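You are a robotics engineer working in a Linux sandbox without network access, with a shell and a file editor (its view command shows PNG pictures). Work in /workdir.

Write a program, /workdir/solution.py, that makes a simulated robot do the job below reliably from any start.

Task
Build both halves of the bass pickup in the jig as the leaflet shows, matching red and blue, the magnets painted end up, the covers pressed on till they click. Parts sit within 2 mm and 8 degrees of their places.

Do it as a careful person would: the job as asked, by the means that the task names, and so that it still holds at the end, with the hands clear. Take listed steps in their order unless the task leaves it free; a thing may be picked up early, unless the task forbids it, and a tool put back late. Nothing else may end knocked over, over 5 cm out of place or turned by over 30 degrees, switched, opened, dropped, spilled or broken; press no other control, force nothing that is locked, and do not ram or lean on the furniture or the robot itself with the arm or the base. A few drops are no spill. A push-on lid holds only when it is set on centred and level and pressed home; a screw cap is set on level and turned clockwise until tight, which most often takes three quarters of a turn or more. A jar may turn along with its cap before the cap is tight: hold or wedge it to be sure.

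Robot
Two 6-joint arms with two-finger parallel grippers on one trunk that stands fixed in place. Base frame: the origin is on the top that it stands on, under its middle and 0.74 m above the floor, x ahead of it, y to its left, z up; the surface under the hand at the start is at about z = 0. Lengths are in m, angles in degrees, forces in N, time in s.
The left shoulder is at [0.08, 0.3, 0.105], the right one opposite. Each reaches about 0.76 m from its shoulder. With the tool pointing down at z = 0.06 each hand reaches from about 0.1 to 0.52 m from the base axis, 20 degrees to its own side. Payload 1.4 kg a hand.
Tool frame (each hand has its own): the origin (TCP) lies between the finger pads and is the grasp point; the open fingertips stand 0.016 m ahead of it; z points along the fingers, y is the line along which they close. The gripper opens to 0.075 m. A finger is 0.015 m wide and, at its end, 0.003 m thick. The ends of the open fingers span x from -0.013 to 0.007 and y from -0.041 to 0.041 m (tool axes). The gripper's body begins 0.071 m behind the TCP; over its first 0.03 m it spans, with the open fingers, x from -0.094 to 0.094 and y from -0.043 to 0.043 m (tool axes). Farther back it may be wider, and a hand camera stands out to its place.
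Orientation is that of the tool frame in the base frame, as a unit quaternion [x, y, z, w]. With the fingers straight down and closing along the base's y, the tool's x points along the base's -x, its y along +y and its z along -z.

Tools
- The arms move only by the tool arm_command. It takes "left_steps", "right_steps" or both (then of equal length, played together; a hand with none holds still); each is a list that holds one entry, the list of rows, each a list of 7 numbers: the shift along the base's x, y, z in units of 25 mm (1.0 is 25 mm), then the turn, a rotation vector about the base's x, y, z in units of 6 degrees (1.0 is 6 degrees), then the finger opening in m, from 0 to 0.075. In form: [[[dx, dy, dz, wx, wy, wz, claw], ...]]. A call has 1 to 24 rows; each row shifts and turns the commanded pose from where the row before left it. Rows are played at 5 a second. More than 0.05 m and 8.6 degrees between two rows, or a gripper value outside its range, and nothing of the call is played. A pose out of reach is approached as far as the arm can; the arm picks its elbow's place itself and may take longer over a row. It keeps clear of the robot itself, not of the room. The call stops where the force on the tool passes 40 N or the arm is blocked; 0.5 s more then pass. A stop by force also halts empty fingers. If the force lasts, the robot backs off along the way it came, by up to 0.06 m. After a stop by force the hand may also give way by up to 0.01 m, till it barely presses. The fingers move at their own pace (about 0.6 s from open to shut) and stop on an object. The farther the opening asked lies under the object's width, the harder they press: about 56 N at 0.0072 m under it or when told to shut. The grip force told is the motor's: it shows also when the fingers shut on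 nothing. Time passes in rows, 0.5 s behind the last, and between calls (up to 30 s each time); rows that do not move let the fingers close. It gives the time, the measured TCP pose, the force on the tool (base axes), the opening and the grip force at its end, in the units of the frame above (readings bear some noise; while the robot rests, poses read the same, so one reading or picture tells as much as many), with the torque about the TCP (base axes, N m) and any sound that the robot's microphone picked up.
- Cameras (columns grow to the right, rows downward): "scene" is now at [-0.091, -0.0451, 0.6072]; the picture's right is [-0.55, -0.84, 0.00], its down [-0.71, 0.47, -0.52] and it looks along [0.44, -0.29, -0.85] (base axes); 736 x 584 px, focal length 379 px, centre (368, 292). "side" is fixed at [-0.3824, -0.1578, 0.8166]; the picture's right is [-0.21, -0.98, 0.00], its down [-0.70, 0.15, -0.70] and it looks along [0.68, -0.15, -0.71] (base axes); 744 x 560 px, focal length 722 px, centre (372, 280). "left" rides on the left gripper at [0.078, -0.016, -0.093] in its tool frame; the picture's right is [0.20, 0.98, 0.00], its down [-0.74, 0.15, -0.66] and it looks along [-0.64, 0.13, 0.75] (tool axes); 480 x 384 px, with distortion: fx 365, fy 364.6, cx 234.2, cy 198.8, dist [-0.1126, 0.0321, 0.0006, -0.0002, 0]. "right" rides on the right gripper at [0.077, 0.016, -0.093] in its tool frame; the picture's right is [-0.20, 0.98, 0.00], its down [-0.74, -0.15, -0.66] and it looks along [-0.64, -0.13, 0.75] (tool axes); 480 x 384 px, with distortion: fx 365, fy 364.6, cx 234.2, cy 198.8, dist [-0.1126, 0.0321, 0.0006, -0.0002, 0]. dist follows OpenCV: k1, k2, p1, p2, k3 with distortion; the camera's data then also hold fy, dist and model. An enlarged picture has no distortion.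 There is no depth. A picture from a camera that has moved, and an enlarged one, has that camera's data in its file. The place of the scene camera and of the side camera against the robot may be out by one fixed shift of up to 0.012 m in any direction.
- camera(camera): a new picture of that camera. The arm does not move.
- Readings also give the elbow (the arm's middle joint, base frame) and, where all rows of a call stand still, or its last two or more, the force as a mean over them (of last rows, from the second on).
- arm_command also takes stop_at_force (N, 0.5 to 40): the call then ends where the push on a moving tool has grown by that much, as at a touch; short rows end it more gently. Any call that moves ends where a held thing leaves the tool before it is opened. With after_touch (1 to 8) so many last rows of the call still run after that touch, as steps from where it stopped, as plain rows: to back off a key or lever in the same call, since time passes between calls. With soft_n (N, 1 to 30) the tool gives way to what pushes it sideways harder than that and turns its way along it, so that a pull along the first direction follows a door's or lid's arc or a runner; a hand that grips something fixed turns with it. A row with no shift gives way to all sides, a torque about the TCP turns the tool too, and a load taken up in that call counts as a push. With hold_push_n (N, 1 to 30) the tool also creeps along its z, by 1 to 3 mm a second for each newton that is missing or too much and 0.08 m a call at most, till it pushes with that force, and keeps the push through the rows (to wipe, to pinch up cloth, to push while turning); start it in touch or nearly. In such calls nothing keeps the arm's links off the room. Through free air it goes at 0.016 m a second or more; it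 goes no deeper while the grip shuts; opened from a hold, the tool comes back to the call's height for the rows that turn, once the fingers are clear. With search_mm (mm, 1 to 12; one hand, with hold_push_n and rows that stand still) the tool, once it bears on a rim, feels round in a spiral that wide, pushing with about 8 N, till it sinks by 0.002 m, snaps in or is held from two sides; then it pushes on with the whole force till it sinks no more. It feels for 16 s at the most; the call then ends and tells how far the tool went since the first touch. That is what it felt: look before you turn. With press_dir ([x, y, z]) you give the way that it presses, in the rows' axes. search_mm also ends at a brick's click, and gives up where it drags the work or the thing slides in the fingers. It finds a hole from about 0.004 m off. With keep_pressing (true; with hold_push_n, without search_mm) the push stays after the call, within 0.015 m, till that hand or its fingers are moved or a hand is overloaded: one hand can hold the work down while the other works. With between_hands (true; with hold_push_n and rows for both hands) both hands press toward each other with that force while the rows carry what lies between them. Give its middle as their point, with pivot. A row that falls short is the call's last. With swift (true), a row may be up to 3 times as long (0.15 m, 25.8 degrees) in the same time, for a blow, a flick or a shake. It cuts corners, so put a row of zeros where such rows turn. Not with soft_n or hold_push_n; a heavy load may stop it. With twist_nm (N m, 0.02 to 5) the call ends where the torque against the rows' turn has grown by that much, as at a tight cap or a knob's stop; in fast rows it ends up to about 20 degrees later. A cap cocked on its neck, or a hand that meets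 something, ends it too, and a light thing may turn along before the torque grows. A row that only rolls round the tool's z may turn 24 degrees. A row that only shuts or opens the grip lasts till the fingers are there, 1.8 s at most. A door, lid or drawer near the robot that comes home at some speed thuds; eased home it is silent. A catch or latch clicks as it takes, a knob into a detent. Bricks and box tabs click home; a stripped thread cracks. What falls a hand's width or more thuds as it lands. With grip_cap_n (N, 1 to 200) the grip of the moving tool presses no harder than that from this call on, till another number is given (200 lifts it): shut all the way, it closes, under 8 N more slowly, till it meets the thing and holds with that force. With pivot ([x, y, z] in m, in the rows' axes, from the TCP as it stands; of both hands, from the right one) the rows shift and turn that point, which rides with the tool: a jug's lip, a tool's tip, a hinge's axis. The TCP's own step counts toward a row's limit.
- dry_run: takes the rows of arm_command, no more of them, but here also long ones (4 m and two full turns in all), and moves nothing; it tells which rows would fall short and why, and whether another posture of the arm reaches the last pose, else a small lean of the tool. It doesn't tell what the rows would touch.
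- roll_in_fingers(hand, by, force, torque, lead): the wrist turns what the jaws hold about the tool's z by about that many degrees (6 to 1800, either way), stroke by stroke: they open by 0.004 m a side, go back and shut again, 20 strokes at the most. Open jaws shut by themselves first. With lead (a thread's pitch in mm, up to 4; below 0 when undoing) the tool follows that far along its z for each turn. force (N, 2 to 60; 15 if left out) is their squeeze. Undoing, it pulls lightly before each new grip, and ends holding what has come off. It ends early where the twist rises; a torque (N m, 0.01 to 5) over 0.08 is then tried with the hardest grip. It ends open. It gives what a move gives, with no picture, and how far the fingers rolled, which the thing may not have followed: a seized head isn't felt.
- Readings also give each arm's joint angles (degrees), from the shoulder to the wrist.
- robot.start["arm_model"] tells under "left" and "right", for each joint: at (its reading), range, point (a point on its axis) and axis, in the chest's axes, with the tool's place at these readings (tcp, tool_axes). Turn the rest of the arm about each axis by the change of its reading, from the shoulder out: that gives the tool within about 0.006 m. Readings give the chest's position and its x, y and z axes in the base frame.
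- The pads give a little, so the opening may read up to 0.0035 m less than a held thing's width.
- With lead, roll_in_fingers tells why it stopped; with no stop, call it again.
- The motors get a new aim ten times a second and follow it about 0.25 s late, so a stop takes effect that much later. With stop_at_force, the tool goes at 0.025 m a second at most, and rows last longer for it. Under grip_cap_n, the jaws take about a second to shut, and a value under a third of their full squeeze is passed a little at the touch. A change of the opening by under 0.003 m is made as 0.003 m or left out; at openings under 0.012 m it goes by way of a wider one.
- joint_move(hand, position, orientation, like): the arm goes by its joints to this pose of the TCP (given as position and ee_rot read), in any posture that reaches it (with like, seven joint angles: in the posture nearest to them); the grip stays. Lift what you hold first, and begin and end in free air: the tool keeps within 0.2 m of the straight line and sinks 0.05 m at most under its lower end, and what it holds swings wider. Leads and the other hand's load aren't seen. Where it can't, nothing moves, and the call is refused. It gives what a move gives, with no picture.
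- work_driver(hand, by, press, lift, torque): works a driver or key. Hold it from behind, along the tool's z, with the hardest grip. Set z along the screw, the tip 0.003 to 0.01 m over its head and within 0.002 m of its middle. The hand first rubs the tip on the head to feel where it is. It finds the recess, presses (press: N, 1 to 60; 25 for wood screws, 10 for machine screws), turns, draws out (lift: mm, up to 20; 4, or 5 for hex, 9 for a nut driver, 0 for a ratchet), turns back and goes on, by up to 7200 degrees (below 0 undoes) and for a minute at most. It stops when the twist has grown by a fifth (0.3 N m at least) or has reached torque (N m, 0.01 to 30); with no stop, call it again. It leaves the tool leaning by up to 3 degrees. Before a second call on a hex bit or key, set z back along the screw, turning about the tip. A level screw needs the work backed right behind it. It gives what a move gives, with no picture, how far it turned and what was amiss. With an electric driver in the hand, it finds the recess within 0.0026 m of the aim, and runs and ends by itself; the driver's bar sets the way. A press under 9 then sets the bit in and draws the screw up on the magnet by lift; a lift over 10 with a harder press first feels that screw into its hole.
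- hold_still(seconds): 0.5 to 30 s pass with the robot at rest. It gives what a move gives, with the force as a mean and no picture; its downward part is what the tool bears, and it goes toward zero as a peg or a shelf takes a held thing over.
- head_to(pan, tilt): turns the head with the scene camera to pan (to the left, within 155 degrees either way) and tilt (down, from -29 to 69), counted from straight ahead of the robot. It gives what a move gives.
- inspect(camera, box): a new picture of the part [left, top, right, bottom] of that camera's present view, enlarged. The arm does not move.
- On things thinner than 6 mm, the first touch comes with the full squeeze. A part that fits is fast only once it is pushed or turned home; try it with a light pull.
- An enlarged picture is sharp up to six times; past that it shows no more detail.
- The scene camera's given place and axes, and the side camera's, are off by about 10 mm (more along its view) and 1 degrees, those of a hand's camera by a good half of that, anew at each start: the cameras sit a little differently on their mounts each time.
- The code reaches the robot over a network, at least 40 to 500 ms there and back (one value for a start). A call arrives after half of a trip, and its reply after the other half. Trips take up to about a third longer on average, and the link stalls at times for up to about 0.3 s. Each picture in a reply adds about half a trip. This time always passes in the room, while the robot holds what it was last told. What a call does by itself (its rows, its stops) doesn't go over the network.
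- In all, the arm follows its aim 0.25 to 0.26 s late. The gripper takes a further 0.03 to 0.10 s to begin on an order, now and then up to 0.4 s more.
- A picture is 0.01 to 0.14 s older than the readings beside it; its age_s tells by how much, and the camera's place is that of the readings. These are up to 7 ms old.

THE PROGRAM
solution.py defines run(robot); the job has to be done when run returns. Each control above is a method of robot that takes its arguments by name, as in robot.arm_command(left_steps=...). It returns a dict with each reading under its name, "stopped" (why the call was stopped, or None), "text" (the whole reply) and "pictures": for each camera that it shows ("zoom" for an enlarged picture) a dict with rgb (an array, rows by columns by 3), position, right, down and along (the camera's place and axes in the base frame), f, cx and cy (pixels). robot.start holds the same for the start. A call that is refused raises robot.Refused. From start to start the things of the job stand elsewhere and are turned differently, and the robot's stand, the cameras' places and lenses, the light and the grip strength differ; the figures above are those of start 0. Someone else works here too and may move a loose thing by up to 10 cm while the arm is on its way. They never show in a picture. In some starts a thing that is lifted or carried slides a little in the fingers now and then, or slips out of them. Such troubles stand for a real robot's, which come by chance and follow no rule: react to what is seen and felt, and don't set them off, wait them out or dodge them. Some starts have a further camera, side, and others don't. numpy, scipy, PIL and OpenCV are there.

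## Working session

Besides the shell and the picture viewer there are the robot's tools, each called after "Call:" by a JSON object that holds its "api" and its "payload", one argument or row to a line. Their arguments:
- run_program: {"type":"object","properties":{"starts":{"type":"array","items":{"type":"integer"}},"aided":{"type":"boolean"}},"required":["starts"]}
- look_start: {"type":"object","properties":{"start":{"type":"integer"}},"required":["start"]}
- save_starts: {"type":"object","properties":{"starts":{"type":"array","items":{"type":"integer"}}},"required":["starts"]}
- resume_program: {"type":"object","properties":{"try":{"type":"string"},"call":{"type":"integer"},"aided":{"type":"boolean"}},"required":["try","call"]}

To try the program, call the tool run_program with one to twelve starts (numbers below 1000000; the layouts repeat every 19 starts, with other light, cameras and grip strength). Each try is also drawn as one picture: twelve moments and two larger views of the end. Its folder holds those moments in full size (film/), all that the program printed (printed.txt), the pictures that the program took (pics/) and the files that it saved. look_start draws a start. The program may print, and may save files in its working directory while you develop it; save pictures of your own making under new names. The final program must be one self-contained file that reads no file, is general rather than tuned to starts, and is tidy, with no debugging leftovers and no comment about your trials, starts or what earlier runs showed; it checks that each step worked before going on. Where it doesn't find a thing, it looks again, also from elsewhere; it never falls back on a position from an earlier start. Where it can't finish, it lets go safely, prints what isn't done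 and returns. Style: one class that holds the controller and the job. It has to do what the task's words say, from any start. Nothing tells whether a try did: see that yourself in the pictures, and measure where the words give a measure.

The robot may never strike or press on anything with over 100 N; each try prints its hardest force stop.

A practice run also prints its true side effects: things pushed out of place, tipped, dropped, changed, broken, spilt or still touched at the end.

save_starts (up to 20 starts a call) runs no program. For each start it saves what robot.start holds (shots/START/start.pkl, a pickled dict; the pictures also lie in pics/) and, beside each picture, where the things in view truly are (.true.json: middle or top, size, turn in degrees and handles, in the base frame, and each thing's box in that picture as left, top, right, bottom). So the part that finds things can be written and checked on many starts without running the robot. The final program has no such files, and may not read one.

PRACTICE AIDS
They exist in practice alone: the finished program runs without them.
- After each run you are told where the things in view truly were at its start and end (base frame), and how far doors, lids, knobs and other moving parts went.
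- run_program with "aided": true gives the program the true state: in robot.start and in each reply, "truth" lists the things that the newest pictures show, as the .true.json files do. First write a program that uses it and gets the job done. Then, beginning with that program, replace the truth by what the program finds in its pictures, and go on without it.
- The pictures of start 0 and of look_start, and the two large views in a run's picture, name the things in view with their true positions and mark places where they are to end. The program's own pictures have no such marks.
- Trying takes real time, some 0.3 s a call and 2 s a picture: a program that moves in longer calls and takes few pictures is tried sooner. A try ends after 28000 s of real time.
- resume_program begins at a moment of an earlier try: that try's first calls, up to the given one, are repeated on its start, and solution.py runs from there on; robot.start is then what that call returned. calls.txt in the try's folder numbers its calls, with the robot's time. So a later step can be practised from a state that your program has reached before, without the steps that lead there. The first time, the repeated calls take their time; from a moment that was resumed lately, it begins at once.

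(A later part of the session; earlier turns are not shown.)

```bash
cd /workdir; cat src/o_plan.py src/p_job.py src/z_run.py
```

```text
    # ------------------------------------------------------------ planning

    def tall_obstacles(self, arm):
        """The robot's other parts, the leaflet and the wall behind it, each with a margin."""
        other = self.arms[arm is self.arms[0]]
        bodies = [grown(body, 4) for body in self.trunk] + [grown(planes(balls_at(other, PARKED, 75)[:, :3]), 45)]
        if self.leaflet is not None:
            bodies += [grown(planes(apply(self.leaflet, LEAFLET)), 10),
                       planes(apply(self.leaflet @ pose(y=700), box(2000, 500, -500, 1500)))]
        return bodies

    def obstacles(self, arm, without=None):
        return (self.tall_obstacles(arm) + bracket_bodies(self.jig)
                + [body_of(thing) for thing in self.fixed_things() + self.loose if thing is not without])

    def room_at(self, arm, tool, gap, obstacles, lift=CARRY_HEIGHT):
        """The clearance on the way down to a tool pose; below zero if the arm can't go that way."""
        low = posture_for(arm, tool)
        path = None if low is None else rising_path(arm, low, lift)
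        if path is None:
            return -1.0
        balls = np.vstack([balls_at(arm, path[i], gap) for i in (0, 1, -1)])
        return min(clearance(balls, obstacles), np.abs(arm.limits.T + arm.offset - low).min() / DEG / 2)

    def approach(self, seat, hold, obstacles):
        """The pose in which a part that is held so goes best into its seat, or None."""
        turns = (0, 180, 20, -20, 160, -160) if seat.kind == "magnet" else (0, 180)
        options = []
        for turn in turns:
            goal = seat_pose(seat, self.jig) @ pose(rz=turn * DEG)
            room = self.room_at(self.builder, goal @ inv(hold), 45, obstacles, ENTRY_DEPTHS[seat.kind] + 25)
            options.append((min(room, 12) - (turn % 180 > 0), goal))
        room, goal = max(options, key=lambda option: option[0])
        return goal if room > 3 else None

    def plans(self, thing, seat, arms):
        """The ways to take a thing, the best first. A direct one lets it go into the seat as it is held."""
        obstacles = {arm.name: self.obstacles(arm, thing) for arm in arms}
        tall, queue = self.tall_obstacles(self.builder), []
        for grasp in grasps(thing):
            for arm in arms:
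                direct = grasp.use == "insert" and arm is self.builder and seat is not None
                cost = grasp.cost + RELAY_COST * (not direct) + 20 * (arm is not self.builder)
                heapq.heappush(queue, (cost, len(queue), False, SimpleNamespace(**vars(grasp), arm=arm, direct=direct)))
        while queue:
            cost, order, checked, plan = heapq.heappop(queue)
            if checked:
                yield plan
                continue
            tool = thing.pose @ inv(plan.hold)
            room = self.room_at(plan.arm, tool, plan.opening, obstacles[plan.arm.name])
            if room > 1:
                if plan.direct and self.approach(seat, plan.hold, tall) is None:
                    plan.direct, cost = False, cost + RELAY_COST
                cost += 80 * sum(apart(tool, failed) < 45 for failed in self.shunned)
                heapq.heappush(queue, (cost + 100 / min(room, 15), order, True, plan))

    def free_spots(self, arm, seat):
        """Poses in which the arm can set its load down so that the builder can take it well, the nearest first."""
        load, ease, obstacles = arm.load, eased(arm.hold), self.obstacles(arm)
        table = planes(np.vstack([self.tabletop, (0, 0), *(other.points[0, :2] for other in self.arms)]))
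        places = np.mgrid[0:600:20, -700:700:20, 5:6].reshape(3, -1).T
        room = np.min([outside(body, places) for body in obstacles], axis=0) - SIZES[load.kind][0]
        reach = norm(places[:, :2] - self.builder.points[0, :2], axis=1)
        cost = (norm(places - self.tool(arm)[:3, 3], axis=1) / 10 + np.abs(reach - 300) / 5 - np.minimum(room, 45)
                + 3 * np.maximum(outside(table, places[:, :2]) + 25, 0))
        usable = (room > 15) & (reach > 170) & (reach < 430) & (outside(table, places[:, :2]) < 0)
        for x, y, _ in places[usable][np.argsort(cost[usable])][:60]:
            bearing = np.arctan2(y - arm.points[0, 1], x - arm.points[0, 0])
            for turn in np.radians([0, 30, -30, 60, -60, 90, -90]):
                goal = pose(x, y, rz=bearing + turn - heading(inv(arm.hold) @ DOWN))
                if self.room_for_load(arm, goal @ ease) > 5:
                    plan = next(self.plans(make_thing(load.kind, load.colour, goal), seat, [self.builder]), None)
                    if plan and (plan.direct or plan.use == "stand up" or seat is None):
                        yield goal @ ease

    def room_for_load(self, arm, goal):
        """The clearance of the hand and its load when that is set down in this pose."""
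        obstacles = self.obstacles(arm)
        return min(self.room_at(arm, goal @ inv(arm.hold), arm.gap + 16, obstacles),
                   clearance(carried(part_balls(arm.load.kind), raised(goal, 4)), obstacles) - 3)

    def routes(self, arm, goal):
        """Paths to a posture that keep clear of everything known, the shortest first."""
        start, obstacles = arm.angles, self.obstacles(arm)

        def room(angles):
            balls = balls_at(arm, angles, max(arm.gap, arm.opening))
            if arm.load is not None:
                balls = np.vstack([balls, carried(part_balls(arm.load.kind), tool_pose(arm, angles) @ arm.hold)])
            return clearance(balls, obstacles)

        def swung(posture, like):
            return np.r_[like[0], posture[1:5], like[5]]

        shapes = [posture_for(arm, pose(*arm.points[0, :2] + (radius, 0), height, ry=(90 - height) / 250) @ DOWN)
                  for radius, height in ((320, 90), (230, 90), (300, 150), (160, 130))]
        shapes = [shape for shape in shapes if shape is not None] + [PARKED]
        middle = (start + goal) / 2
        detours = [[]] + [[swung(shape, like)] for shape in shapes[:-1] for like in (middle, goal, start)]
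        detours += [[swung(shape, start * roll), swung(shape, goal * roll)]
                    for shape in shapes for roll in (np.ones(6), np.arange(6) < 5)]
        least = min(room(start), room(goal))
        for needed in (min(8, least - 1), min(0, least - 3)):
            for stops in detours:
                path = [step for a, b in zip([start, *stops], [*stops, goal]) for step in level_path(arm, a, b)]
                if all(room(angles) > needed for angles in path):
                    yield path

    def first_refused(self, arm, postures):
        """The index of the first of these postures that the robot would not reach, or None."""
        steps = [[row for row, _ in self.rows(arm, [angles - arm.offset for angles in postures], split=False)]]
        short = re.search(r"fall short: row (\d+)", self.robot.dry_run(**{arm.name + "_steps": steps})["text"])
        return int(short[1]) - 1 if short else None

    def travel(self, arm, tool, height=0.0):
        """Takes the tool to that height over a pose to which it can go down. Returns whether there was a way."""
        low = posture_for(arm, tool)
        up = None if low is None else rising_path(arm, low, height)
        for path in islice(self.routes(arm, up[-1]), 8) if up else ():
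            samples = [path[i] for i in np.linspace(0, len(path) - 1, 15, endpoint=False).astype(int)]
            refused = self.first_refused(arm, samples + up[::-1] + postures_round(low))
            if refused is None:
                self.move(arm, path)
                return True
            if refused >= len(samples) - 1:
                break
        return False

    def park(self, arm):
        if not is_parked(arm):
            path = None if self.jig is None else next(self.routes(arm, PARKED), None)
            self.move(arm, path or level_path(arm, arm.angles, PARKED))

    def engage(self, arm):
        """Gets an arm ready to work, with the other one out of its way."""
        self.park(self.arms[arm is self.arms[0]])
        if arm.sightings is None:
            self.calibrate(arm)

    # ------------------------------------------------------------ handling parts

    def hover(self, thing, seat):
        """Brings an open hand over a thing, and returns the plan for taking it."""
        refused = []
        for plan in self.plans(thing, seat, self.arms):
            if not any(other.arm is plan.arm and apart(inv(other.hold), inv(plan.hold)) < 10 for other in refused):
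                self.engage(plan.arm)
                plan.arm.opening = float(plan.opening)
                if self.travel(plan.arm, thing.pose @ inv(plan.hold), CARRY_HEIGHT):
                    return plan
                refused.append(plan)
        self.give_up_on(thing, "is out of the hands' reach")

    def aim(self, thing, seat):
        """Hovers over a thing till the plan for it still holds after a look from near, and returns that plan."""
        for _ in range(5):
            plan, kind = self.hover(thing, seat), thing.kind
            arm, planned = plan.arm, thing.pose @ inv(plan.hold)
            self.note(self.look(arm), self.fingers(arm))
            self.relocate(arm, thing, 5)
            tool = thing.pose @ inv(plan.hold)
            if (thing.kind == kind and apart(planned, tool) < 50
                    and self.room_at(arm, tool, plan.opening, self.obstacles(arm, thing), 40) > 0.5
                    and self.first_refused(arm, postures_round(posture_for(arm, tool))) is None):
                return plan
        raise Setback(f"there is no sure way to take the {thing.kind}")

    def pick(self, thing, seat):
        """Takes a loose thing and lifts it."""
        plan = self.aim(thing, seat)
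        arm, planned = plan.arm, thing.pose @ inv(plan.hold)
        self.shunned.append(planned)
        self.settle(arm, raised(planned, 15), 3)
        self.relocate(arm, thing, 2)
        if apart(planned, thing.pose @ inv(plan.hold)) > 40:
            raise Setback(f"the {thing.kind} lies otherwise than it seemed")
        self.settle(arm, thing.pose @ inv(plan.hold))
        if thing.kind == "fallen magnet":       # so low that the fingertips have to feel for what it lies on
            self.touch_down(arm, 2)
            thing.pose[2, 3] = (self.tool(arm) @ plan.hold)[2, 3] + TIP_HEIGHTS[thing.kind]
        self.set_fingers(arm, 0, grip_cap_n=GRIP)
        if not -4 < arm.gap - plan.width < 1.5:
            raise Setback(f"the fingers missed the {thing.kind}")
        self.forget(thing)
        self.shunned.pop()
        miss = coordinates(inv(self.tool(arm)) @ thing.pose @ inv(plan.hold))
        arm.load, arm.hold = thing, pose(*miss * (1, 0, 1, 0, 1, 0)) @ plan.hold      # the pads centre and square it
        if plan.use == "stand up":
            thing.kind, arm.hold = "magnet", arm.hold @ FALLEN
        self.rise(arm, CARRY_HEIGHT)
        return plan

    def let_go(self, arm):
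        arm.load = None
        self.set_fingers(arm, min(arm.gap + 12, 75))
        self.rise(arm, max(30, 80 - self.tool(arm)[2, 3]))

    def put_down(self, arm, seat):
        """Sets the load down where it can be taken well."""
        self.measure_hold(arm)
        for goal in islice(self.free_spots(arm, seat), 20):
            if not self.travel(arm, goal @ inv(arm.hold), CARRY_HEIGHT):
                continue
            self.measure_hold(arm)
            self.note(self.look(arm), self.fingers(arm) + [grown(body_of(arm.load), 3)])
            if self.room_for_load(arm, goal) > 2:
                self.settle(arm, raised(goal, 5) @ inv(arm.hold), 1.5)
                self.touch_down(arm)
                arm.load.pose = levelled(self.tool(arm) @ arm.hold, 0)
                self.loose.append(arm.load)
                self.let_go(arm)
                return
        raise Setback(f"there is no room to set the {arm.load.kind} down")

    def fetch(self, seat):
        """Gets a part for the seat into the builder's hand, held so that it can go in."""
        def wanted(thing):
            return sort_of(thing) == sort_of(seat)

        def bother(thing):
            return norm(thing.pose[:2, 3] - seat_pose(seat, self.jig)[:2, 3]) + 2000 * max(0, 1.45 - thing.trust)

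        for _ in range(6):
            if self.outdated or not any(map(wanted, self.loose)):
                self.search(wanted)
            thing = min(filter(wanted, self.loose), key=bother)
            riders = [other for other in self.loose
                      if "magnet" in other.kind and thing.kind in FLOORS and rests_on(other.pose[:3, 3], thing)]
            plan = self.pick(riders[0], None) if riders else self.pick(thing, seat)
            if plan.direct:
                return
            self.put_down(plan.arm, None if riders else seat)
        raise Setback(f"the {seat.kind} could not be taken in a way that fits the jig")

    def insert(self, seat):
        """Guides the builder's load into its seat, measuring both in the same pictures, and lets go of it."""
        arm, load, depth = self.builder, self.builder.load, ENTRY_DEPTHS[seat.kind]
        goal, jig = self.approach(seat, arm.hold, self.tall_obstacles(arm)), self.jig
        if goal is None or not self.travel(arm, goal @ inv(arm.hold), max(depth + 22, CARRY_HEIGHT - goal[2, 3])):
            raise Setback(f"the {seat.kind} can't be brought to the jig as it is held")
        seat.visited = True

        def miss():
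            load.pose = self.tool(arm) @ arm.hold
            return coordinates(inv(goal) @ load.pose)

        def measure(thorough=False):
            nonlocal goal, jig
            view = self.look(arm, apply(jig, (*NESTS[seat.half], 28)), 130 if thorough else 110)
            if (thorough or seat.kind != "magnet") and not self.measure_hold(arm, None if thorough else view):
                raise Setback(f"the {seat.kind} is not to be made out in the fingers")
            miss()
            jig = self.measure_jig(arm, view, jig, load, thorough)
            if seat.kind == "magnet":
                self.measure_seated(view, jig, seat.base, self.fingers(arm) + [body_of(load)])
            goal = turned_like(seat.kind, seat_pose(seat, jig), load.pose)
            return miss()

        for side in SIDE_STEPS:
            measure(thorough=True)
            for _ in range(3):
                self.straight(arm, raised(goal, depth + 3.5) @ inv(arm.hold), 0.3)
                if abs(miss()[2] - depth - 3.5) < 2 and np.abs(miss()[3:]).max() < 1.2 * DEG:
                    break
            for _ in range(2):
                measure()
                if not self.trim(arm, arm.hold, raised(goal, depth) @ pose(*side), (np.inf, 0.35, 0.35, 0.35)):
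                    break
            self.nudge(arm, self.tool(arm) @ arm.hold, raised(goal, depth - 3.5), (0, np.inf, np.inf, np.inf),
                       speed=0.06, free=False)
            if miss()[2] < depth - 1 or norm(miss()[:2] - side) < 1.2:
                self.straight(arm, raised(goal, 3 if seat.kind == "magnet" else -3) @ inv(arm.hold), 0.15, free=False)
            left = measure()
            if left[2] < SEATED[seat.kind] and norm(left[:2]) < 2.5 and norm(left[3:5]) < 4 * DEG:
                self.let_go(arm)
                return
            if seat.kind == "magnet":       # it stands on the coil, which tells its distance from the camera
                load.pose[:3, 3] = at_height((self.tool(arm) @ arm.mount)[:3, 3], load.pose[:3, 3], goal[2, 3] + depth)
                arm.hold = inv(self.tool(arm)) @ load.pose
            self.rise(arm, depth + 8 - miss()[2])
        raise Setback(f"the {seat.kind} would not go in")

    def revisit(self, seat):
        """Brings the builder's empty hand back over a seat."""
        arm = self.builder
        self.engage(arm)
        arm.opening = 42.0
        for tilt in (0, 10, 18):
            hold = inv(pose(z=20, ry=-tilt * DEG) @ pose(z=FINGERTIP) @ DOWN)
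            goal = self.approach(seat, hold, self.tall_obstacles(arm))
            if goal is not None and self.travel(arm, goal @ inv(hold), 25):
                return
        raise Setback("the hand can't be brought over the jig")

    def seated_part(self, seat):
        """The part that the hand's camera shows in the seat, or None. One that lies askew counts as loose."""
        arm, part = self.builder, make_thing(seat.kind, seat.colour, seat_pose(seat, np.eye(4)))
        view = self.look(arm, apply(self.jig, (*NESTS[seat.half], 28)), 120)
        jig = self.measure_jig(arm, view, self.jig, make_thing(seat.kind, None, self.jig @ part.pose), True)
        if seat.kind == "magnet":
            self.measure_seated(view, jig, seat.base, self.fingers(arm) + [body_of(part, jig)])
            mouth = raised(seat_pose(seat, jig), SIZES["coil"][2])
            return part if hole_is_empty(view, mouth, self.fingers(arm)) is False else None
        level = self.measure_seated(view, jig, part, self.fingers(arm))
        blockers = self.fingers(arm) + bracket_bodies(jig) + [body_of(other, jig) for other in self.built]
        free = fit_thing(view, make_thing(seat.kind, seat.colour, level.pose), (2, 3, 3, 2), 1.5, blockers)
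        proud = apply(inv(level.pose), corners_of(make_thing(seat.kind, None, free.pose)))[::2, 2].max()
        if free.share > 0.6 and free.count > 1.12 * level.count and proud > 2.3:
            self.loose.append(make_thing(seat.kind, seat.colour, free.pose))
            return None
        return part if level.share > 0.55 or (free.share > 0.65 and apart(level.pose, free.pose) < 8) else None

    def press(self, seat, place):
        """Presses with both fingertips on a cover, at that place along it, until it clicks or the force is high."""
        arm, hold = self.builder, inv(pose(place + 1, 0, SIZES["cover"][2] + FINGERTIP) @ DOWN)
        goal = turned_like("cover", seat_pose(seat, self.jig), self.tool(arm) @ hold)
        arm.opening = 16.0
        self.settle(arm, raised(goal, 14) @ inv(hold), 2)
        view = self.look(arm, goal[:3, 3], 110)
        jig = self.measure_jig(arm, view, self.jig, make_thing("cover", None, raised(goal, 1)), True)
        goal = turned_like("cover", seat_pose(seat, jig), goal)
        self.settle(arm, raised(goal, 6) @ inv(hold))
        self.nudge(arm, self.tool(arm), goal @ inv(hold), 0.5, speed=0.08, free=False)
        rest, lead = arm.command, -jacobian(arm, links(arm, arm.angles), apply(goal, (place, 0, 0)))[2] / STIFFNESS
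        for push in range(4, 45, 4):
            self.play(arm, [rest + lead * force for force in (push - 2, push, push, push)])
            if self.clicks > seat.clicks or arm.force[2] > 33:
                break
        self.play(arm, [rest + lead * force for force in np.linspace(push, 0, 6)])
        self.rise(arm, 30)

    def recover(self):
        """Brings the arms back to a known state, empty or with the load lifted."""
        for arm in self.arms:
            if is_parked(arm):
                continue
            self.regain(arm)
            self.mishaps.append(self.tool(arm)[:3, 3])
            if arm.opening == 0 and (arm.load is None or arm.gap < 3):
                arm.load, self.outdated = None, self.outdated or arm.load is not None
                self.set_fingers(arm, min(arm.gap + 12, 75))
            if self.tool(arm)[2, 3] < 75:
                self.rise(arm, 85 - self.tool(arm)[2, 3])

    def persist(self, step, *arguments, attempts=10):
        """Does a step, and begins it anew after each setback."""
        for attempt in range(attempts):
            try:
                if attempt:
                    self.recover()
                return step(*arguments)
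            except (Setback, self.robot.Refused) as setback:
                print(f"Setback: {setback}")
        raise Failure("there were too many setbacks")

    # ------------------------------------------------------------ the job

    def prepare(self):
        self.search(lambda thing: True)
        self.builder = min(self.arms, key=lambda arm: norm(arm.points[0, :2] - self.jig[:2, 3]))
        self.calibrate(self.builder)
        if not self.builder.sightings:
            raise Setback("the hand's camera does not show the jig")

    def unload(self, seat=None):
        for arm in self.arms:
            if arm.load is not None:
                self.put_down(arm, seat if seat and sort_of(arm.load) == sort_of(seat) else None)

    def fill(self, seat):
        """Puts a part into the seat, going on from wherever a setback has left that, and returns the part."""
        self.unload(seat)
        part = None
        if seat.visited:
            self.revisit(seat)
            part = self.seated_part(seat)
        if part is None:
            self.outdated, seat.visited = self.outdated or seat.visited, False
            self.fetch(seat)
            self.insert(seat)
            part = self.seated_part(seat)
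        if part is not None and seat.kind == "cover":
            for place in (0, 8, -8):
                if self.clicks == seat.clicks:
                    self.press(seat, place)
            if self.clicks == seat.clicks:
                seat.visited = False
                self.loose.append(make_thing("cover", None, raised(self.jig @ part.pose, 1)))
                raise Setback("the cover did not click")
            part = self.seated_part(seat)
        if part is None:
            raise Setback(f"the {seat.kind} is not in its place")
        return part

    def install(self, kind, colour, half, base, offset):
        """Puts one part into its seat, at that offset from the base part or the jig."""
        seat = SimpleNamespace(kind=kind, colour=colour, half=half, base=base, offset=offset,
                               visited=False, clicks=self.clicks)
        self.built.append(self.persist(self.fill, seat))
        return self.built[-1]

    def build(self):
        """The leaflet's steps, in its order."""
        self.persist(self.prepare)
        plates = {half: self.install("plate", None, half, None, pose(*NESTS[half], JIG_TOP)) for half in NESTS}
        coils = {half: self.install("coil", half, half, plates[half], pose(z=PLATE_FLOOR)) for half in NESTS}
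        for half in NESTS:
            for x in HOLES:
                self.install("magnet", half, half, coils[half], pose(x))
        for half in NESTS:
            self.install("cover", None, half, coils[half], pose(z=SIZES["plate"][2] - PLATE_FLOOR))

    def stand_down(self):
        """Sets down what is still held, and takes the hands clear."""
        self.unload()
        for arm in self.arms:
            self.park(arm)

    def run(self):
        try:
            self.build()
        except Failure as failure:
            built = [part.kind for part in self.built]
            missing = [f"{count - built.count(kind)} {kind}(s)" for kind, count in PART_COUNTS.items()
                       if built.count(kind) < count]
            print(f"Not done, because {failure}. Still to go in: {', '.join(missing)}.")
            with suppress(Setback, self.robot.Refused):
                self.recover()
        try:
            self.persist(self.stand_down, attempts=3)
        except Failure:
            print("The hands could not be taken clear.")


def run(robot):
    PickupBuilder(robot).run()
```

```bash
cd /workdir; cat dev/hooks.py dev/ed.py dev/mk.sh dev/lg.sh dev/ev.sh dev/shots.py dev/tools.py dev/view.py dev/test_fallen.py dev/test_spot.py; ls runs | tail -30
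```

```text
import pickle, time, traceback, sys
np.set_printoptions(precision=1,suppress=True,linewidth=200)
U=np.array([1,1,1,1/DEG,1/DEG,1/DEG])
_fit_edges,_fit_around=fit_edges,fit_around
VERB=False
DEV=SimpleNamespace(depth=0,shares=[],me=None)
def _rec(view,model,f,blockers,guess):
    DEV.shares.append(f.share)
    if hasattr(view,'shot'):
        eye=view.pose[:3,3];P=apply(f.pose,model(apply(inv(f.pose),eye))[:,:3])
        view.shot['fits'].append(dict(pose=f.pose,guess=guess,share=f.share,px=project(view,apply(inv(view.pose),P[~hidden(P,blockers,eye)])).astype(np.float32)))
def fit_edges(view,model,guess,spread,reaches,blockers=(),anchor=None):
    f=_fit_edges(view,model,guess,spread,reaches,blockers,anchor)
    if not DEV.depth: _rec(view,model,f,blockers,guess)
    return f
def fit_around(view,model,guess,spread,reaches,blockers=(),*a,**k):
    DEV.depth+=1;f=_fit_around(view,model,guess,spread,reaches,blockers,*a,**k);DEV.depth-=1
    if not DEV.depth: _rec(view,model,f,blockers,guess)
    return f
_fit_thing=fit_thing
def fit_thing(view,thing,spread,doubt,blockers,*a,**k):
    DEV.depth+=1;f=_fit_thing(view,thing,spread,doubt,blockers,*a,**k);DEV.depth-=1
    _rec(view,edges_of(thing),f,blockers,thing.pose);DEV.thing=f.share,coordinates(inv(thing.pose)@f.pose)*U;return f
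class Spy:
    def __init__(s,r): s.r=r;s.start=r.start;s.Refused=r.Refused;s.n=0;s.t=0;s.truth=None
    def __getattr__(s,name):
        def call(**k):
            s.n+=1;r=getattr(s.r,name)(**k);s.t=r.get('t',s.t)
            if r.get('pictures') and 'truth' in r: s.truth=r['truth']['things'] if isinstance(r['truth'],dict) else r['truth']
            if name in('arm_command','joint_move','hold_still'):
                for l in r['text'].split('\n'):
                    if not l.startswith(('t:','left_','right_','chest','head pan','left joints allow','right joints allow')): DEV.me.log('TEXT',l[:300])
            if name=='dry_run' and 'fall short' in r['text']: DEV.me.log('DRY',r['text'][:160].replace('\n','|').replace(' would fall short',''))
            return r
        return call
class Dev(PickupBuilder):
    shift=0
    def __init__(s,robot):
        DEV.me=s;s.shots=[];s.moves=[];s.states={};super().__init__(Spy(robot))
    def log(s,*a): print('%d/%.0f'%(s.robot.n,s.robot.t),*a)
    def tr(s,kind,p):
        L=[t for t in s.robot.truth or [] if t['name'].endswith(kind.split()[-1])]
        if not L: return ''
        t=min(L,key=lambda t:norm(np.array(t['centre'])*1000-p-s.shift));return 'true %s %s %s'%([round(x*1000) for x in (*t['centre'][:2],t['foot_top_z'][0],t['centre'][2]-t['size'][2]/2)],t['yaw'],t['tilt'])
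    def look(s,arm,point=None,span=None):
        v=super().look(arm,point,span);tags=[f.name for f in traceback.extract_stack()[-6:-1] if f.name not in('look_at',)]
        v.shot=dict(n=s.robot.n,t=s.robot.t,tag=' '.join(dict.fromkeys(tags[-3:])),cam=v.pose,tool=s.tool(arm),gap=arm.gap,fits=[],truth=s.robot.truth,fingers=s.fingers(arm),load=arm.load and (arm.load.kind,arm.load.colour));s.shots.append(v.shot);return v
    def search(s,w):
        s.log('SEARCH');super().search(w)
    def note(s,*a):
        k=len(s.loose);super().note(*a)
        if s.loose[k:]: s.log(' found',' '.join('%s%s(%.0f,%.0f,%.0f|%.1f)'%((t.colour or '_')[0],t.kind[:3],*t.pose[:3,3],t.trust) for t in s.loose[k:]))
    def sight_jig(s,arm):
        super().sight_jig(arm);s.log(' cal',arm.name,len(arm.sightings),'%.2f'%arm.mount_share,arm.offset/DEG,arm.shift,arm.mount[:3,3])
    def hover(s,thing,seat):
        p=super().hover(thing,seat);G=inv(p.hold)@DOWN;s.log(' hover',thing.kind,thing.pose[:3,3],p.arm.name,'direct' if p.direct else 'RELAY','tilt %.0f'%(lean(thing.pose@G)/DEG),'open',p.opening,'cost %.0f'%p.cost,'q',(p.arm.angles/DEG).round());return p
    def relocate(s,arm,thing,doubt):
        T=thing.pose
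        try:
            super().relocate(arm,thing,doubt)
            if thing.kind=='coil' and s.robot.truth: s.shift=min((np.array(t['centre'])*1000-thing.pose[:3,3] for t in s.robot.truth),key=norm)*[1,1,0]
        finally: s.log('  reloc',*['%.2f'%f['share'] for f in s.shots[-1]['fits'][::max(1,len(s.shots[-1]['fits'])-1)]],coordinates(inv(T)@thing.pose)*U,thing.kind[:3],'z %.1f'%thing.pose[2,3],s.tr(thing.kind,T[:3,3]))
    def measure_hold(s,arm,view=None,*a,**k):
        H=arm.hold
        try: return super().measure_hold(arm,view,*a,**k)
        finally:
            s.hs=DEV.shares[-1]
            if view is None: s.log('  hold %.2f'%s.hs,np.r_[arm.hold[:3,3]-H[:3,3],coordinates(arm.hold@inv(H))[3:]/DEG],'gap %.1f'%arm.gap)
    def measure_jig(s,arm,view,jig,new,thorough=False):
        J=super().measure_jig(arm,view,jig,new,thorough)
        if arm.load is not None:
            g=turned_like(new.kind,seat_pose(s.seat,J),new.pose);s.log('   m %.2f %.2f'%(s.hs,DEV.shares[-1]),coordinates(inv(g)@new.pose)*U,'F',arm.force,s.tr(new.kind,new.pose[:3,3]+[0,0,8]))
        return J
    def insert(s,seat):
        s.seat=seat;return super().insert(seat)
    def seated_part(s,seat,*a):
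        p=None
        try: p=super().seated_part(seat,*a);return p
        finally: s.log('  CHECK',*(['%.2f'%f['share'] for f in s.shots[-1]['fits']]),'' if seat.kind=='magnet' else DEV.thing[1],p and coordinates(inv(seat_pose(seat,np.eye(4)))@p.pose)*U,s.tr(seat.kind,seat_pose(seat,s.jig)[:3,3]))
    def put_down(s,arm,seat):
        super().put_down(arm,seat);s.log(' put down',s.loose[-1].pose[:3,3])
    def play(s,arm,c,**k):
        r=super().play(arm,c,**k);s.moves and s.moves[-1]['plays'].append((c,arm.motors))
        if sys._getframe(1).f_code.co_name=='press': s.log('   press F',arm.force,s.tool(arm)[:3,3],'lean %.1f'%(lean(s.tool(arm)@DOWN)/DEG),'lead',(arm.command-arm.motors)/DEG)
        return r
    def nudge(s,arm,*a,**k):
        q=arm.angles;s.want=None;r=super().nudge(arm,*a,**k)
        if r and VERB: s.log('      n',*('%s'%(x[FINE_JOINTS]/DEG).round(2).tolist() for x in(s.want-q,arm.angles-q,arm.lag[1],arm.lag[-1])))
        return r
    def move(s,arm,path,*a,**k):
        s.want=path and path[-1];m=dict(n=s.robot.n,by=[f.name for f in traceback.extract_stack()[-7:-1]],arm=arm.name,q0=arm.angles,c0=arm.command,path=path,lag={k:v.copy() for k,v in arm.lag.items()},offset=arm.offset,plays=[]);s.moves.append(m)
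        try: return super().move(arm,path,*a,**k)
        finally:
            m['q1']=arm.angles
            if path:
                m['err']=e=s.tool(arm)[:3,3]-tool_pose(arm,path[-1])[:3,3]
                if norm(e)>7: s.log('    off',e,m['by'][-1])
    def install(s,kind,colour,half,*a):
        s.log('INSTALL',kind,half);return super().install(kind,colour,half,*a)
    def travel(s,arm,tool,height=0.):
        k=len(s.built)
        if START>=DROPS and START<1000 and arm.load is not None and k not in s.dropped and (k in(4,5,8,9) or k==[0,1,2,3,12,13][START%6]):
            s.dropped.add(k);low=posture_for(arm,tool);up=low is not None and rising_path(arm,low,height);path=up and next(s.routes(arm,up[-1]),None)
            if path:
                s.move(arm,path[:max(1,int(len(path)*np.random.default_rng(START+k).uniform(.2,.8)))])
                if arm.load.kind=='magnet': s.move(arm,[arm.angles+np.eye(6)[3+k%2]*(-.2 if k!=9 else .2)])
                L,arm.load=arm.load,None;s.set_fingers(arm,arm.gap+10);s.set_fingers(arm,0);arm.load=L;raise Setback('TEST drop')
        return super().travel(arm,tool,height)
    dropped=set()
    def work(s): s.run()
    def touch_down(s,arm,*a):
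        z=s.tool(arm)[2,3];n=s.robot.n;super().touch_down(arm,*a);s.log('  touch %d steps %.1f'%(s.robot.n-n,s.tool(arm)[2,3]-z),'F',arm.force,'lean %.0f'%(lean(s.tool(arm)@DOWN)/DEG),'load %.1f'%(lean(s.tool(arm)@arm.hold)/DEG) if arm.load else '')
import os
DROPS=900;START=int("0"+"".join(filter(str.isdigit,os.getcwd().split("start")[-1])))
def run(robot):
    e=Dev(robot);t=time.time()
    try: getattr(e,'work',e.build)()
    except Exception: print(traceback.format_exc())
    e.log('END built',len(e.built),'real %.0f cpu %.0f'%(time.time()-t,time.process_time()))
    pickle.dump(e.moves,open('moves.pkl','wb'));pickle.dump(e.shots,open('shots.pkl','wb'));print(' '*3000)
import sys
def sub(f,*pairs):
    p='/workdir/'+f;s=open(p).read()
    for a,b in zip(pairs[::2],pairs[1::2]):
        assert s.count(a)==1,(f,s.count(a),a[:80])
        s=s.replace(a,b)
    open(p,'w').write(s)
def fn(f,name,new):
    """replace the whole function or method"""
    import re
    p='/workdir/'+f;L=open(p).read().split('\n')
    I=[i for i,l in enumerate(L) if re.match(r'(    )?def %s\('%name,l)];assert len(I)==1,(f,name,I)
    i=I[0];ind=len(L[i])-len(L[i].lstrip());j=i+1
    while j<len(L) and (not L[j].strip() or len(L[j])-len(L[j].lstrip())>ind): j+=1
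    while not L[j-1].strip(): j-=1
    new=new.strip('\n')
    if not new:
        while j<len(L)-1 and not L[j].strip(): j+=1
    open(p,'w').write('\n'.join(L[:i]+(new.split('\n') if new else [])+L[j:]))
cd /workdir && cat src/[a-y]_*.py dev/hooks.py > solution.py && python3 -c "import solution" && wc -l solution.py
# usage: lg.sh run_start [from to] ; without range: only events
f=/workdir/runs/$(echo $1 | sed 's/_/_start/')/printed.txt
if [ -z "$2" ]; then grep -E 'Setback|Error|Failure|END|TEXT|not done|Not done' $f | cut -c1-${W:-130} | uniq -c | sed 's/^ *//'
else awk -F/ -v a=$2 -v b=$3 '/^[0-9]+\//{n=$1} n>=a && n<=b && $0!~/^ *$/' $f | sed 's/  */ /g;s/\[ /[/g' | cut -c1-${W:-150}; fi
# condensed log without measurements
sh /workdir/dev/lg.sh $1 $2 $3 | grep -v -E '^[0-9/]* (off|m|hold|press|cal) ' | sed 's/^[0-9/]* DRY \([a-z]*\).*(row [0-9]*: \([^;]*\);.*/DRY \1/;s/ open [0-9]*//;s/ q \[.*//;s/\. / /g;s/\.\]/]/g' | uniq -c | sed 's/^ *1 //;s/^ *//'
import glob,pickle,json,cv2,os,numpy as np
def load(r):
    d='/workdir/runs/'+r.replace('_','_start');S=pickle.load(open(d+'/shots.pkl','rb'))
    P=lambda f:np.array(json.load(open(f[:-4]+'.json'))['position'])
    side=[P(f) for f in glob.glob(d+'/pics/*_side.png')]
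    F=[f for f in sorted(glob.glob(d+'/pics/*.png'),key=lambda f:int(f.split('/')[-1].split('_')[0])) if '/000_' not in f and P(f)[2]<.5 and not any(abs(P(f)-p).max()<.002 for p in side)]
    assert len(F)==len(S),(len(F),len(S))
    for s,f in zip(S,F): s['file']=f
    return {s['n']:s for s in S}
def pic(s):
    p=json.load(open(s['file'][:-4]+'.json'));p['rgb']=cv2.imread(s['file'])[:,:,::-1].copy();return p
import sys,glob,pickle,json,os
sys.path[:0]=['/workdir/tmp','/workdir/dev']
from mont import mont
_s=''.join(open(_f).read() for _f in sorted(glob.glob('/workdir/src/[a-y]_*.py')));open('/workdir/tmp/all.py','w').write(_s);exec(compile(_s,'/workdir/tmp/all.py','exec'))
np.set_printoptions(precision=2,suppress=True,linewidth=200)
U=np.array([1,1,1,1/DEG,1/DEG,1/DEG])
def drawv(view,items,s=1,blockers=(),crop=None):
    im=cv2.resize(np.clip(view.rgb[:,:,::-1],0,255).astype(np.uint8),None,fx=s,fy=s,interpolation=cv2.INTER_CUBIC)
    cols=[(0,255,0),(255,255,0),(255,0,255),(0,255,255)];al=[]
    for k,(T,model) in enumerate(items):
        P=apply(T,model(inv(T)[:3,3])[:,:3]);P=P[~hidden(P,blockers)]
        for u in project(view,P):
            cv2.circle(im,tuple(int(x) for x in ((u+.5)*s-.5)*16),12,cols[k%4],-1,cv2.LINE_AA,4);al.append(u*s)
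    if crop:
        c=np.clip(np.mean(al,0)-np.array(crop)/2,0,np.array(im.shape[1::-1])-crop).astype(int);im=im[c[1]:c[1]+crop[1],c[0]:c[0]+crop[0]].copy()
    return im
def shape_fit(groups,model,d,keys,reps=3,spread=(50,50,50,.3,.3,.3)):
    """groups: list of dict(items=[(view,arg)],T,anchor); model(eye,d,arg)"""
    from scipy.optimize._numdiff import approx_derivative
    d=dict(d);nk=len(keys)
    for rep in range(reps):
        obs=[]
        for gi,g in enumerate(groups):
            eye=inv(g['T'])[:3,3]
            for v,arg in g['items']:
                e,vis=model(eye,d,arg);e=moved(e,g['T']);px,ac,ok=find_edges(v,e,max(2,(reps-rep)*2))
                obs.append((gi,v,arg,eye,px,ac,ok&vis&in_picture(v,project(v,e[:,:3]))))
        def res(x):
            dd=dict(d,**dict(zip(keys,x)));r=[];Ts=[g['T']@pose(*x[nk+6*i:][:6]/[1,1,1,100,100,100]) for i,g in enumerate(groups)]
            for gi,v,arg,eye,px,ac,ok in obs: r.append(((project(v,apply(Ts[gi],model(eye,dd,arg)[0][:,:3]))-px)*ac).sum(1)[ok])
            return np.concatenate(r+[coordinates(inv(g['anchor'])@T)/spread*.3 for g,T in zip(groups,Ts)])
        sp=np.zeros((sum(o[-1].sum() for o in obs)+6*len(groups),nk+6*len(groups)));sp[:,:nk]=1;k=0
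        for o in obs: sp[k:k+o[-1].sum(),nk+6*o[0]:][:,:6]=1;k+=o[-1].sum()
        for i in range(len(groups)): sp[k+6*i:k+6*i+6,nk+6*i:][:,:6]=1
        jac=lambda x:approx_derivative(res,x,method='2-point',abs_step=1e-4,sparsity=sp).toarray()
        r=least_squares(res,np.r_[[d[k] for k in keys],np.zeros(6*len(groups))],jac=jac,loss='cauchy',f_scale=.5*(reps-rep),max_nfev=15)
        d.update(zip(keys,r.x))
        for i,g in enumerate(groups): g['T']=g['T']@pose(*r.x[nk+6*i:][:6]/[1,1,1,100,100,100])
    print({k:round(float(v),2) for k,v in d.items()},'med',np.median(np.abs(r.fun)).round(3),'inl',(np.abs(r.fun)<.7).mean().round(2))
    return d
def show(s,scale=1.0,crop=None,fits=None):
    v=make_view(s['pic']);v.rgb=s['pic']['rgb']
    im=cv2.resize(v.rgb[:,:,::-1],None,fx=scale,fy=scale,interpolation=cv2.INTER_CUBIC);al=[]
    for k,f in enumerate((s['fits'] if fits is None else fits).values()):
        for u in f['px']:
            cv2.circle(im,tuple(int(x) for x in ((u+.5)*scale-.5)*16),12,[(0,255,0),(255,255,0),(255,0,255),(0,255,255)][k%4],-1,cv2.LINE_AA,4)
            if k==0: al.append(u*scale)
    if crop:
        c=np.clip((np.mean(al,0) if al else np.array(im.shape[1::-1])/2)-np.array(crop)/2,0,np.array(im.shape[1::-1])-crop).astype(int);im=im[c[1]:c[1]+crop[1],c[0]:c[0]+crop[0]].copy()
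    cv2.putText(im,'%.0f %s'%(s['t'],s['tag']),(3,14),0,.5,(0,255,255),1)
    return im
import sys,pickle,glob,cv2,numpy as np
sys.path.insert(0,'/workdir/tmp');from mont import mont
# usage: view.py scale cols run:n1,n2 ...
import os
if os.path.exists('/workdir/tmp/a.png'): os.remove('/workdir/tmp/a.png')
sys.path.insert(0,'/workdir/dev');from shots import load
sc=float(sys.argv[1]);ims=[]
for a in sys.argv[3:]:
    r,ns=a.split(':');S=load(r)
    for n in ns.split(','):
        raw=n.endswith('r');n=int(n.rstrip('r'));im=cv2.imread(S[n]['file']);im=cv2.resize(im,None,fx=sc,fy=sc,interpolation=cv2.INTER_AREA if sc<1 else cv2.INTER_CUBIC);s=S.get(n,dict(fits=[],tag=''))
        for k,f in enumerate([] if raw else s['fits']):
            for u in f['px']: cv2.circle(im,tuple(int(x) for x in np.clip(((u+.5)*sc-.5)*16,-1e6,1e6)),12,[(0,255,0),(255,255,0),(255,0,255),(0,255,255)][k%4],-1,cv2.LINE_AA,4)
        cv2.putText(im,'%s:%d %s %s'%(r,n,s['tag'].split(' ')[-1],' '.join('%.2f'%f['share'] for f in s['fits'][:4])),(3,12),0,.4,(0,255,255),1);ims.append(im)
mont(ims,'/workdir/tmp/a.png',int(sys.argv[2]))
exec(open('/workdir/dev/tools.py').read());from shots import load,pic
import time
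ims=[]
def draw(v,th,s=2,crop=(240,240)):
    im=cv2.resize(np.clip(v.rgb[:,:,::-1],0,255).astype(np.uint8),None,fx=s,fy=s,interpolation=cv2.INTER_CUBIC)
    P=project(v,apply(inv(v.pose)@th.pose,edges_of(th)(apply(inv(th.pose),v.pose[:3,3]))[:,:3]))
    for u in P: cv2.circle(im,tuple(int(x) for x in ((u+.5)*s-.5)*16),12,(0,255,0),-1,cv2.LINE_AA,4)
    c=np.clip(P.mean(0)*s-np.array(crop)/2,0,np.array(im.shape[1::-1])-crop).astype(int);return im[c[1]:c[1]+crop[1],c[0]:c[0]+crop[0]].copy()
CASES=[('017_912',n,c) for n,c in zip((110,114,118,122,126,130),'rrrrbb')]+[('017_917',n,c) for n,c in zip(range(112,141,4),'rrrrbbbb')]+[('017_99',467,'b')]
def paint_at(v,colour,z):
    sh=cv2.GaussianBlur(np.float32(np.log(v.rgb+6)@PAINT[colour]),(0,0),15)[60:-20,60:-60];y,x=np.unravel_index(sh.argmax(),sh.shape);return on_plane(v,np.array([[x+60.,y+60]]),z)[0]
if __name__=='__main__':
  for r,n,c in CASES:
    s=load(r)[n];v=make_view(pic(s));v.pose=s['cam'];colour=dict(r='red',b='blue')[c];z=22 if n in(126,130,136,140) else 4
    P=paint_at(v,colour,z);th=make_thing('fallen magnet',colour,None);t0=time.time()
    F=[fit_around(v,edges_of(th),pose(*P,rz=h*DEG)@pose(-5.2,0,-4),[4,4,2,.1,1,20],(3,2,1.2,.7,.4,.3)) for h in range(0,360,45)]
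    f=max(F,key=lambda f:f.count);th.pose=f.pose;print(r,n,np.array([x.share for x in F]),'z %.1f'%f.pose[2,3],'%.1f'%(time.time()-t0));ims.append(draw(v,th,1.6,(280,240)))
  mont(ims,'/workdir/tmp/a.png',5)
exec(open('/workdir/dev/tools.py').read());exec(open('/workdir/dev/replay.py').read());import time
def overview(d,k=0):
    r=FakeRobot(d);i=[i for i,f in enumerate(r.files) if f.endswith('_scene.png')][k];r.files=r.files[i:]
    return PickupBuilder.overview(SimpleNamespace(robot=r),'scene')
def one(a):
    d,k=a;s=int(d.split('start')[1]);v=get_tiles(d) if '012_' in d else overview(d,k);TR=truth_all(s)
    J=spot_jig(v,[]);J0=levelled(J,0);v.pose=J0@inv(J)@v.pose
    me=PickupBuilder.__new__(PickupBuilder);me.jig=J0;me.leaflet=spot_leaflet(v);me.loose=[];me.built=[];me.tabletop=[];me.mirages=[];me.trunk=[];t0=time.time()
    me.note(v,[column(np.array(a),np.array(b),r) for a,b,r in(((0,0,0),(0,0,40),60),((0,0,40),(-10,0,95),48))]);bad=[];odd=[]
    for t in me.loose:
        name=NAMES.get(t.kind) or f'{t.colour} {sort_of(t)[0]}'
        c=[(norm(np.array(x['centre'][:2])*1000-t.pose[:2,3]),i) for i,x in enumerate(TR) if x['name']==name and not x.get('hit')]
        txt='%s%s%.2f(%.0f,%.0f,%.0f,%.0f°)'%((t.colour or ' ')[0],t.kind[:3],t.trust,*t.pose[:3,3],lean(t.pose)/DEG)
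        if c and min(c)[0]<30:
            TR[min(c)[1]]['hit']=1
            if lean(t.pose) or t.kind[0]=='f' or t.pose[2,3] not in(0,3,6): odd.append(txt)
        else: bad.append(txt)
    return '%d %.0fs'%(s,time.time()-t0),'BAD',*bad,'ODD',*odd,'MISSED',*[(x['name'],x['centre'][:2]) for x in TR if not x.get('hit') and 'leaf' not in x['name']]
if __name__=='__main__':
    import multiprocessing as mp;cv2.setNumThreads(1)
    A=[(d,0) for p in sys.argv[1:] for d in sorted(glob.glob('runs/'+p))]+[('runs/017_start912',1),('runs/017_start917',1)]
    for r in mp.Pool(2).imap(one,A): print(*r,flush=True)
013_start47
013_start50
013_start51
013_start53
013_start54
014_start66
014_start72
014_start73
015_start76
015_start81
016_start78
016_start79
016_start83
016_start85
016_start90
017_start101
017_start104
017_start109
017_start912
017_start917
017_start96
017_start98
017_start99
018_start115
018_start123
018_start127
018_start129
018_start931
018_start933
018_start936
```

```bash
cd /workdir; sh dev/lg.sh 018_931 690 760; echo; for f in runs/01[2-8]_*/printed.txt; do echo "$(echo $f | cut -d/ -f2) slip=$(grep -c -E 'Setback.*(left the tool|slipped)' $f) moved=$(grep -c 'not where' $f) $(grep -o 'END built [0-9]*' $f)"; done | tr '\n' ';'
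```

```text
691/1275 reloc 0.94 [-1.6 0.7 0.6 0. 0. -0. ] mag z 0.6 true [564, -418, 0, -1] -43.0 0
694/1278 reloc 0.97 [-1.3 1. -0.4 0. 0. -0. ] mag z 0.2 true [564, -418, 0, -1] -43.0 0
704/1295 hold 0.77 [-0.4 0. -0.3 1. -0.2 -0.3] gap 6.6
704/1295 m 0.77 0.88 [-3.5 -0.8 40.6 -0.7 0.3 0. ] F [0.9 0.4 0.1] true [392, -201, 62, 62] -87.0 0
706/1298 m 0.77 0.89 [-0.4 1.5 16.5 -0.3 0.3 0. ] F [-0.5 -0.2 1.5] true [395, -202, 38, 38] -87.0 1
712/1305 m 0.77 0.80 [1.3 1.2 14.9 -0.1 -0.1 -0. ] F [0.2 -0.6 0. ] true [397, -203, 36, 36] -87.0 1
718/1313 m 0.77 0.88 [0.1 0.2 9. 0.4 -0. 0. ] F [1.1 0.5 1.3] true [395, -203, 31, 30] -86.0 2
721/1315 hold 0.67 [0.1 -0. 0.1 0.2 2.2 -0. ] gap 6.6
721/1315 m 0.67 0.79 [-5.7 1.7 25.4 1. 2. -0. ] F [-1. 0.6 -0.6] true [395, -204, 42, 41] -86.0 2
723/1318 m 0.67 0.88 [-0.7 0.7 17.9 -0.2 0.4 0. ] F [-0.3 -0.2 3.1] true [398, -208, 35, 34] -85.0 3
729/1326 m 0.67 0.88 [-0.2 0.5 17.9 -0.2 0. 0. ] F [0. 0.6 3. ] true [398, -209, 35, 34] -85.0 3
733/1332 off [1.1 0.4 7. ] nudge
734/1334 off [0.4 0.2 14.3] straight
735/1334 m 0.67 0.88 [0.5 0.9 17.5 0. -0.6 0. ] F [-0.7 0.5 13.1] true [399, -209, 34, 34] -85.0 4
738/1336 hold 0.64 [-0. 0. -0. -0.2 -0.3 0.1] gap 6.6
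738/1336 m 0.64 0.77 [4.6 -1.5 22.1 0.5 -0.6 0. ] F [-0.4 -0.8 -0.3] true [399, -210, 42, 42] -85.0 3
740/1339 m 0.64 0.89 [-0.6 0.4 17. -0.3 0.3 0. ] F [-1.3 -0.4 -0.7] true [397, -205, 37, 38] -85.0 3
746/1347 m 0.64 0.87 [2.4 0.1 17.4 -0.5 -0.7 -0. ] F [-1.5 -0.3 0.2] true [399, -207, 38, 38] -84.0 3
750/1354 off [-0.6 -0.8 10.8] straight
751/1354 m 0.64 0.79 [1.5 0.3 14.1 0.7 -0.8 0. ] F [0.2 0.1 5.4] true [398, -206, 34, 34] -84.0 4
754/1356 hold 0.71 [-0. -0. -0. 0.2 -0.4 -0.1] gap 6.6
754/1356 m 0.71 0.78 [0.3 -2.2 22.8 0.4 -1.1 0. ] F [-0.1 0.1 -1.2] true [396, -207, 43, 44] -84.0 4
756/1358 m 0.71 0.89 [0.6 -1.2 17. -0.4 0.1 0. ] F [-1.3 -1.5 -0.3] true [396, -207, 37, 38] -84.0 2

012_start20 slip=0 moved=0 ;012_start23 slip=0 moved=0 ;012_start28 slip=0 moved=0 ;012_start32 slip=0 moved=0 ;012_start34 slip=0 moved=0 ;012_start35 slip=0 moved=0 ;013_start38 slip=0 moved=0 ;013_start39 slip=0 moved=0 ;013_start40 slip=0 moved=0 ;013_start42 slip=0 moved=0 ;013_start46 slip=0 moved=0 ;013_start47 slip=0 moved=0 ;013_start50 slip=0 moved=0 ;013_start51 slip=0 moved=0 ;013_start53 slip=0 moved=0 ;013_start54 slip=0 moved=0 ;014_start66 slip=0 moved=0 END built 1;014_start72 slip=0 moved=0 END built 0;014_start73 slip=0 moved=0 END built 1;015_start76 slip=0 moved=0 END built 8;015_start81 slip=0 moved=0 END built 6;016_start78 slip=1 moved=0 END built 4;016_start79 slip=0 moved=1 END built 1;016_start83 slip=0 moved=1 END built 8;016_start85 slip=0 moved=4 END built 0;016_start90 slip=0 moved=0 END built 0;017_start101 slip=0 moved=3 END built 12;017_start104 slip=0 moved=0 END built 12;017_start109 slip=0 moved=0 END built 12;017_start912 slip=0 moved=0 END built 0;017_start917 slip=0 moved=0 END built 0;017_start96 slip=0 moved=0 END built 12;017_start98 slip=0 moved=0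 END built 0;017_start99 slip=3 moved=3 END built 11;018_start115 slip=0 moved=0 END built 14;018_start123 slip=0 moved=0 END built 14;018_start127 slip=0 moved=0 END built 14;018_start129 slip=0 moved=2 END built 13;018_start931 slip=0 moved=5 END built 11;018_start933 slip=0 moved=5 END built 7;018_start936 slip=0 moved=0 END built 14;
```

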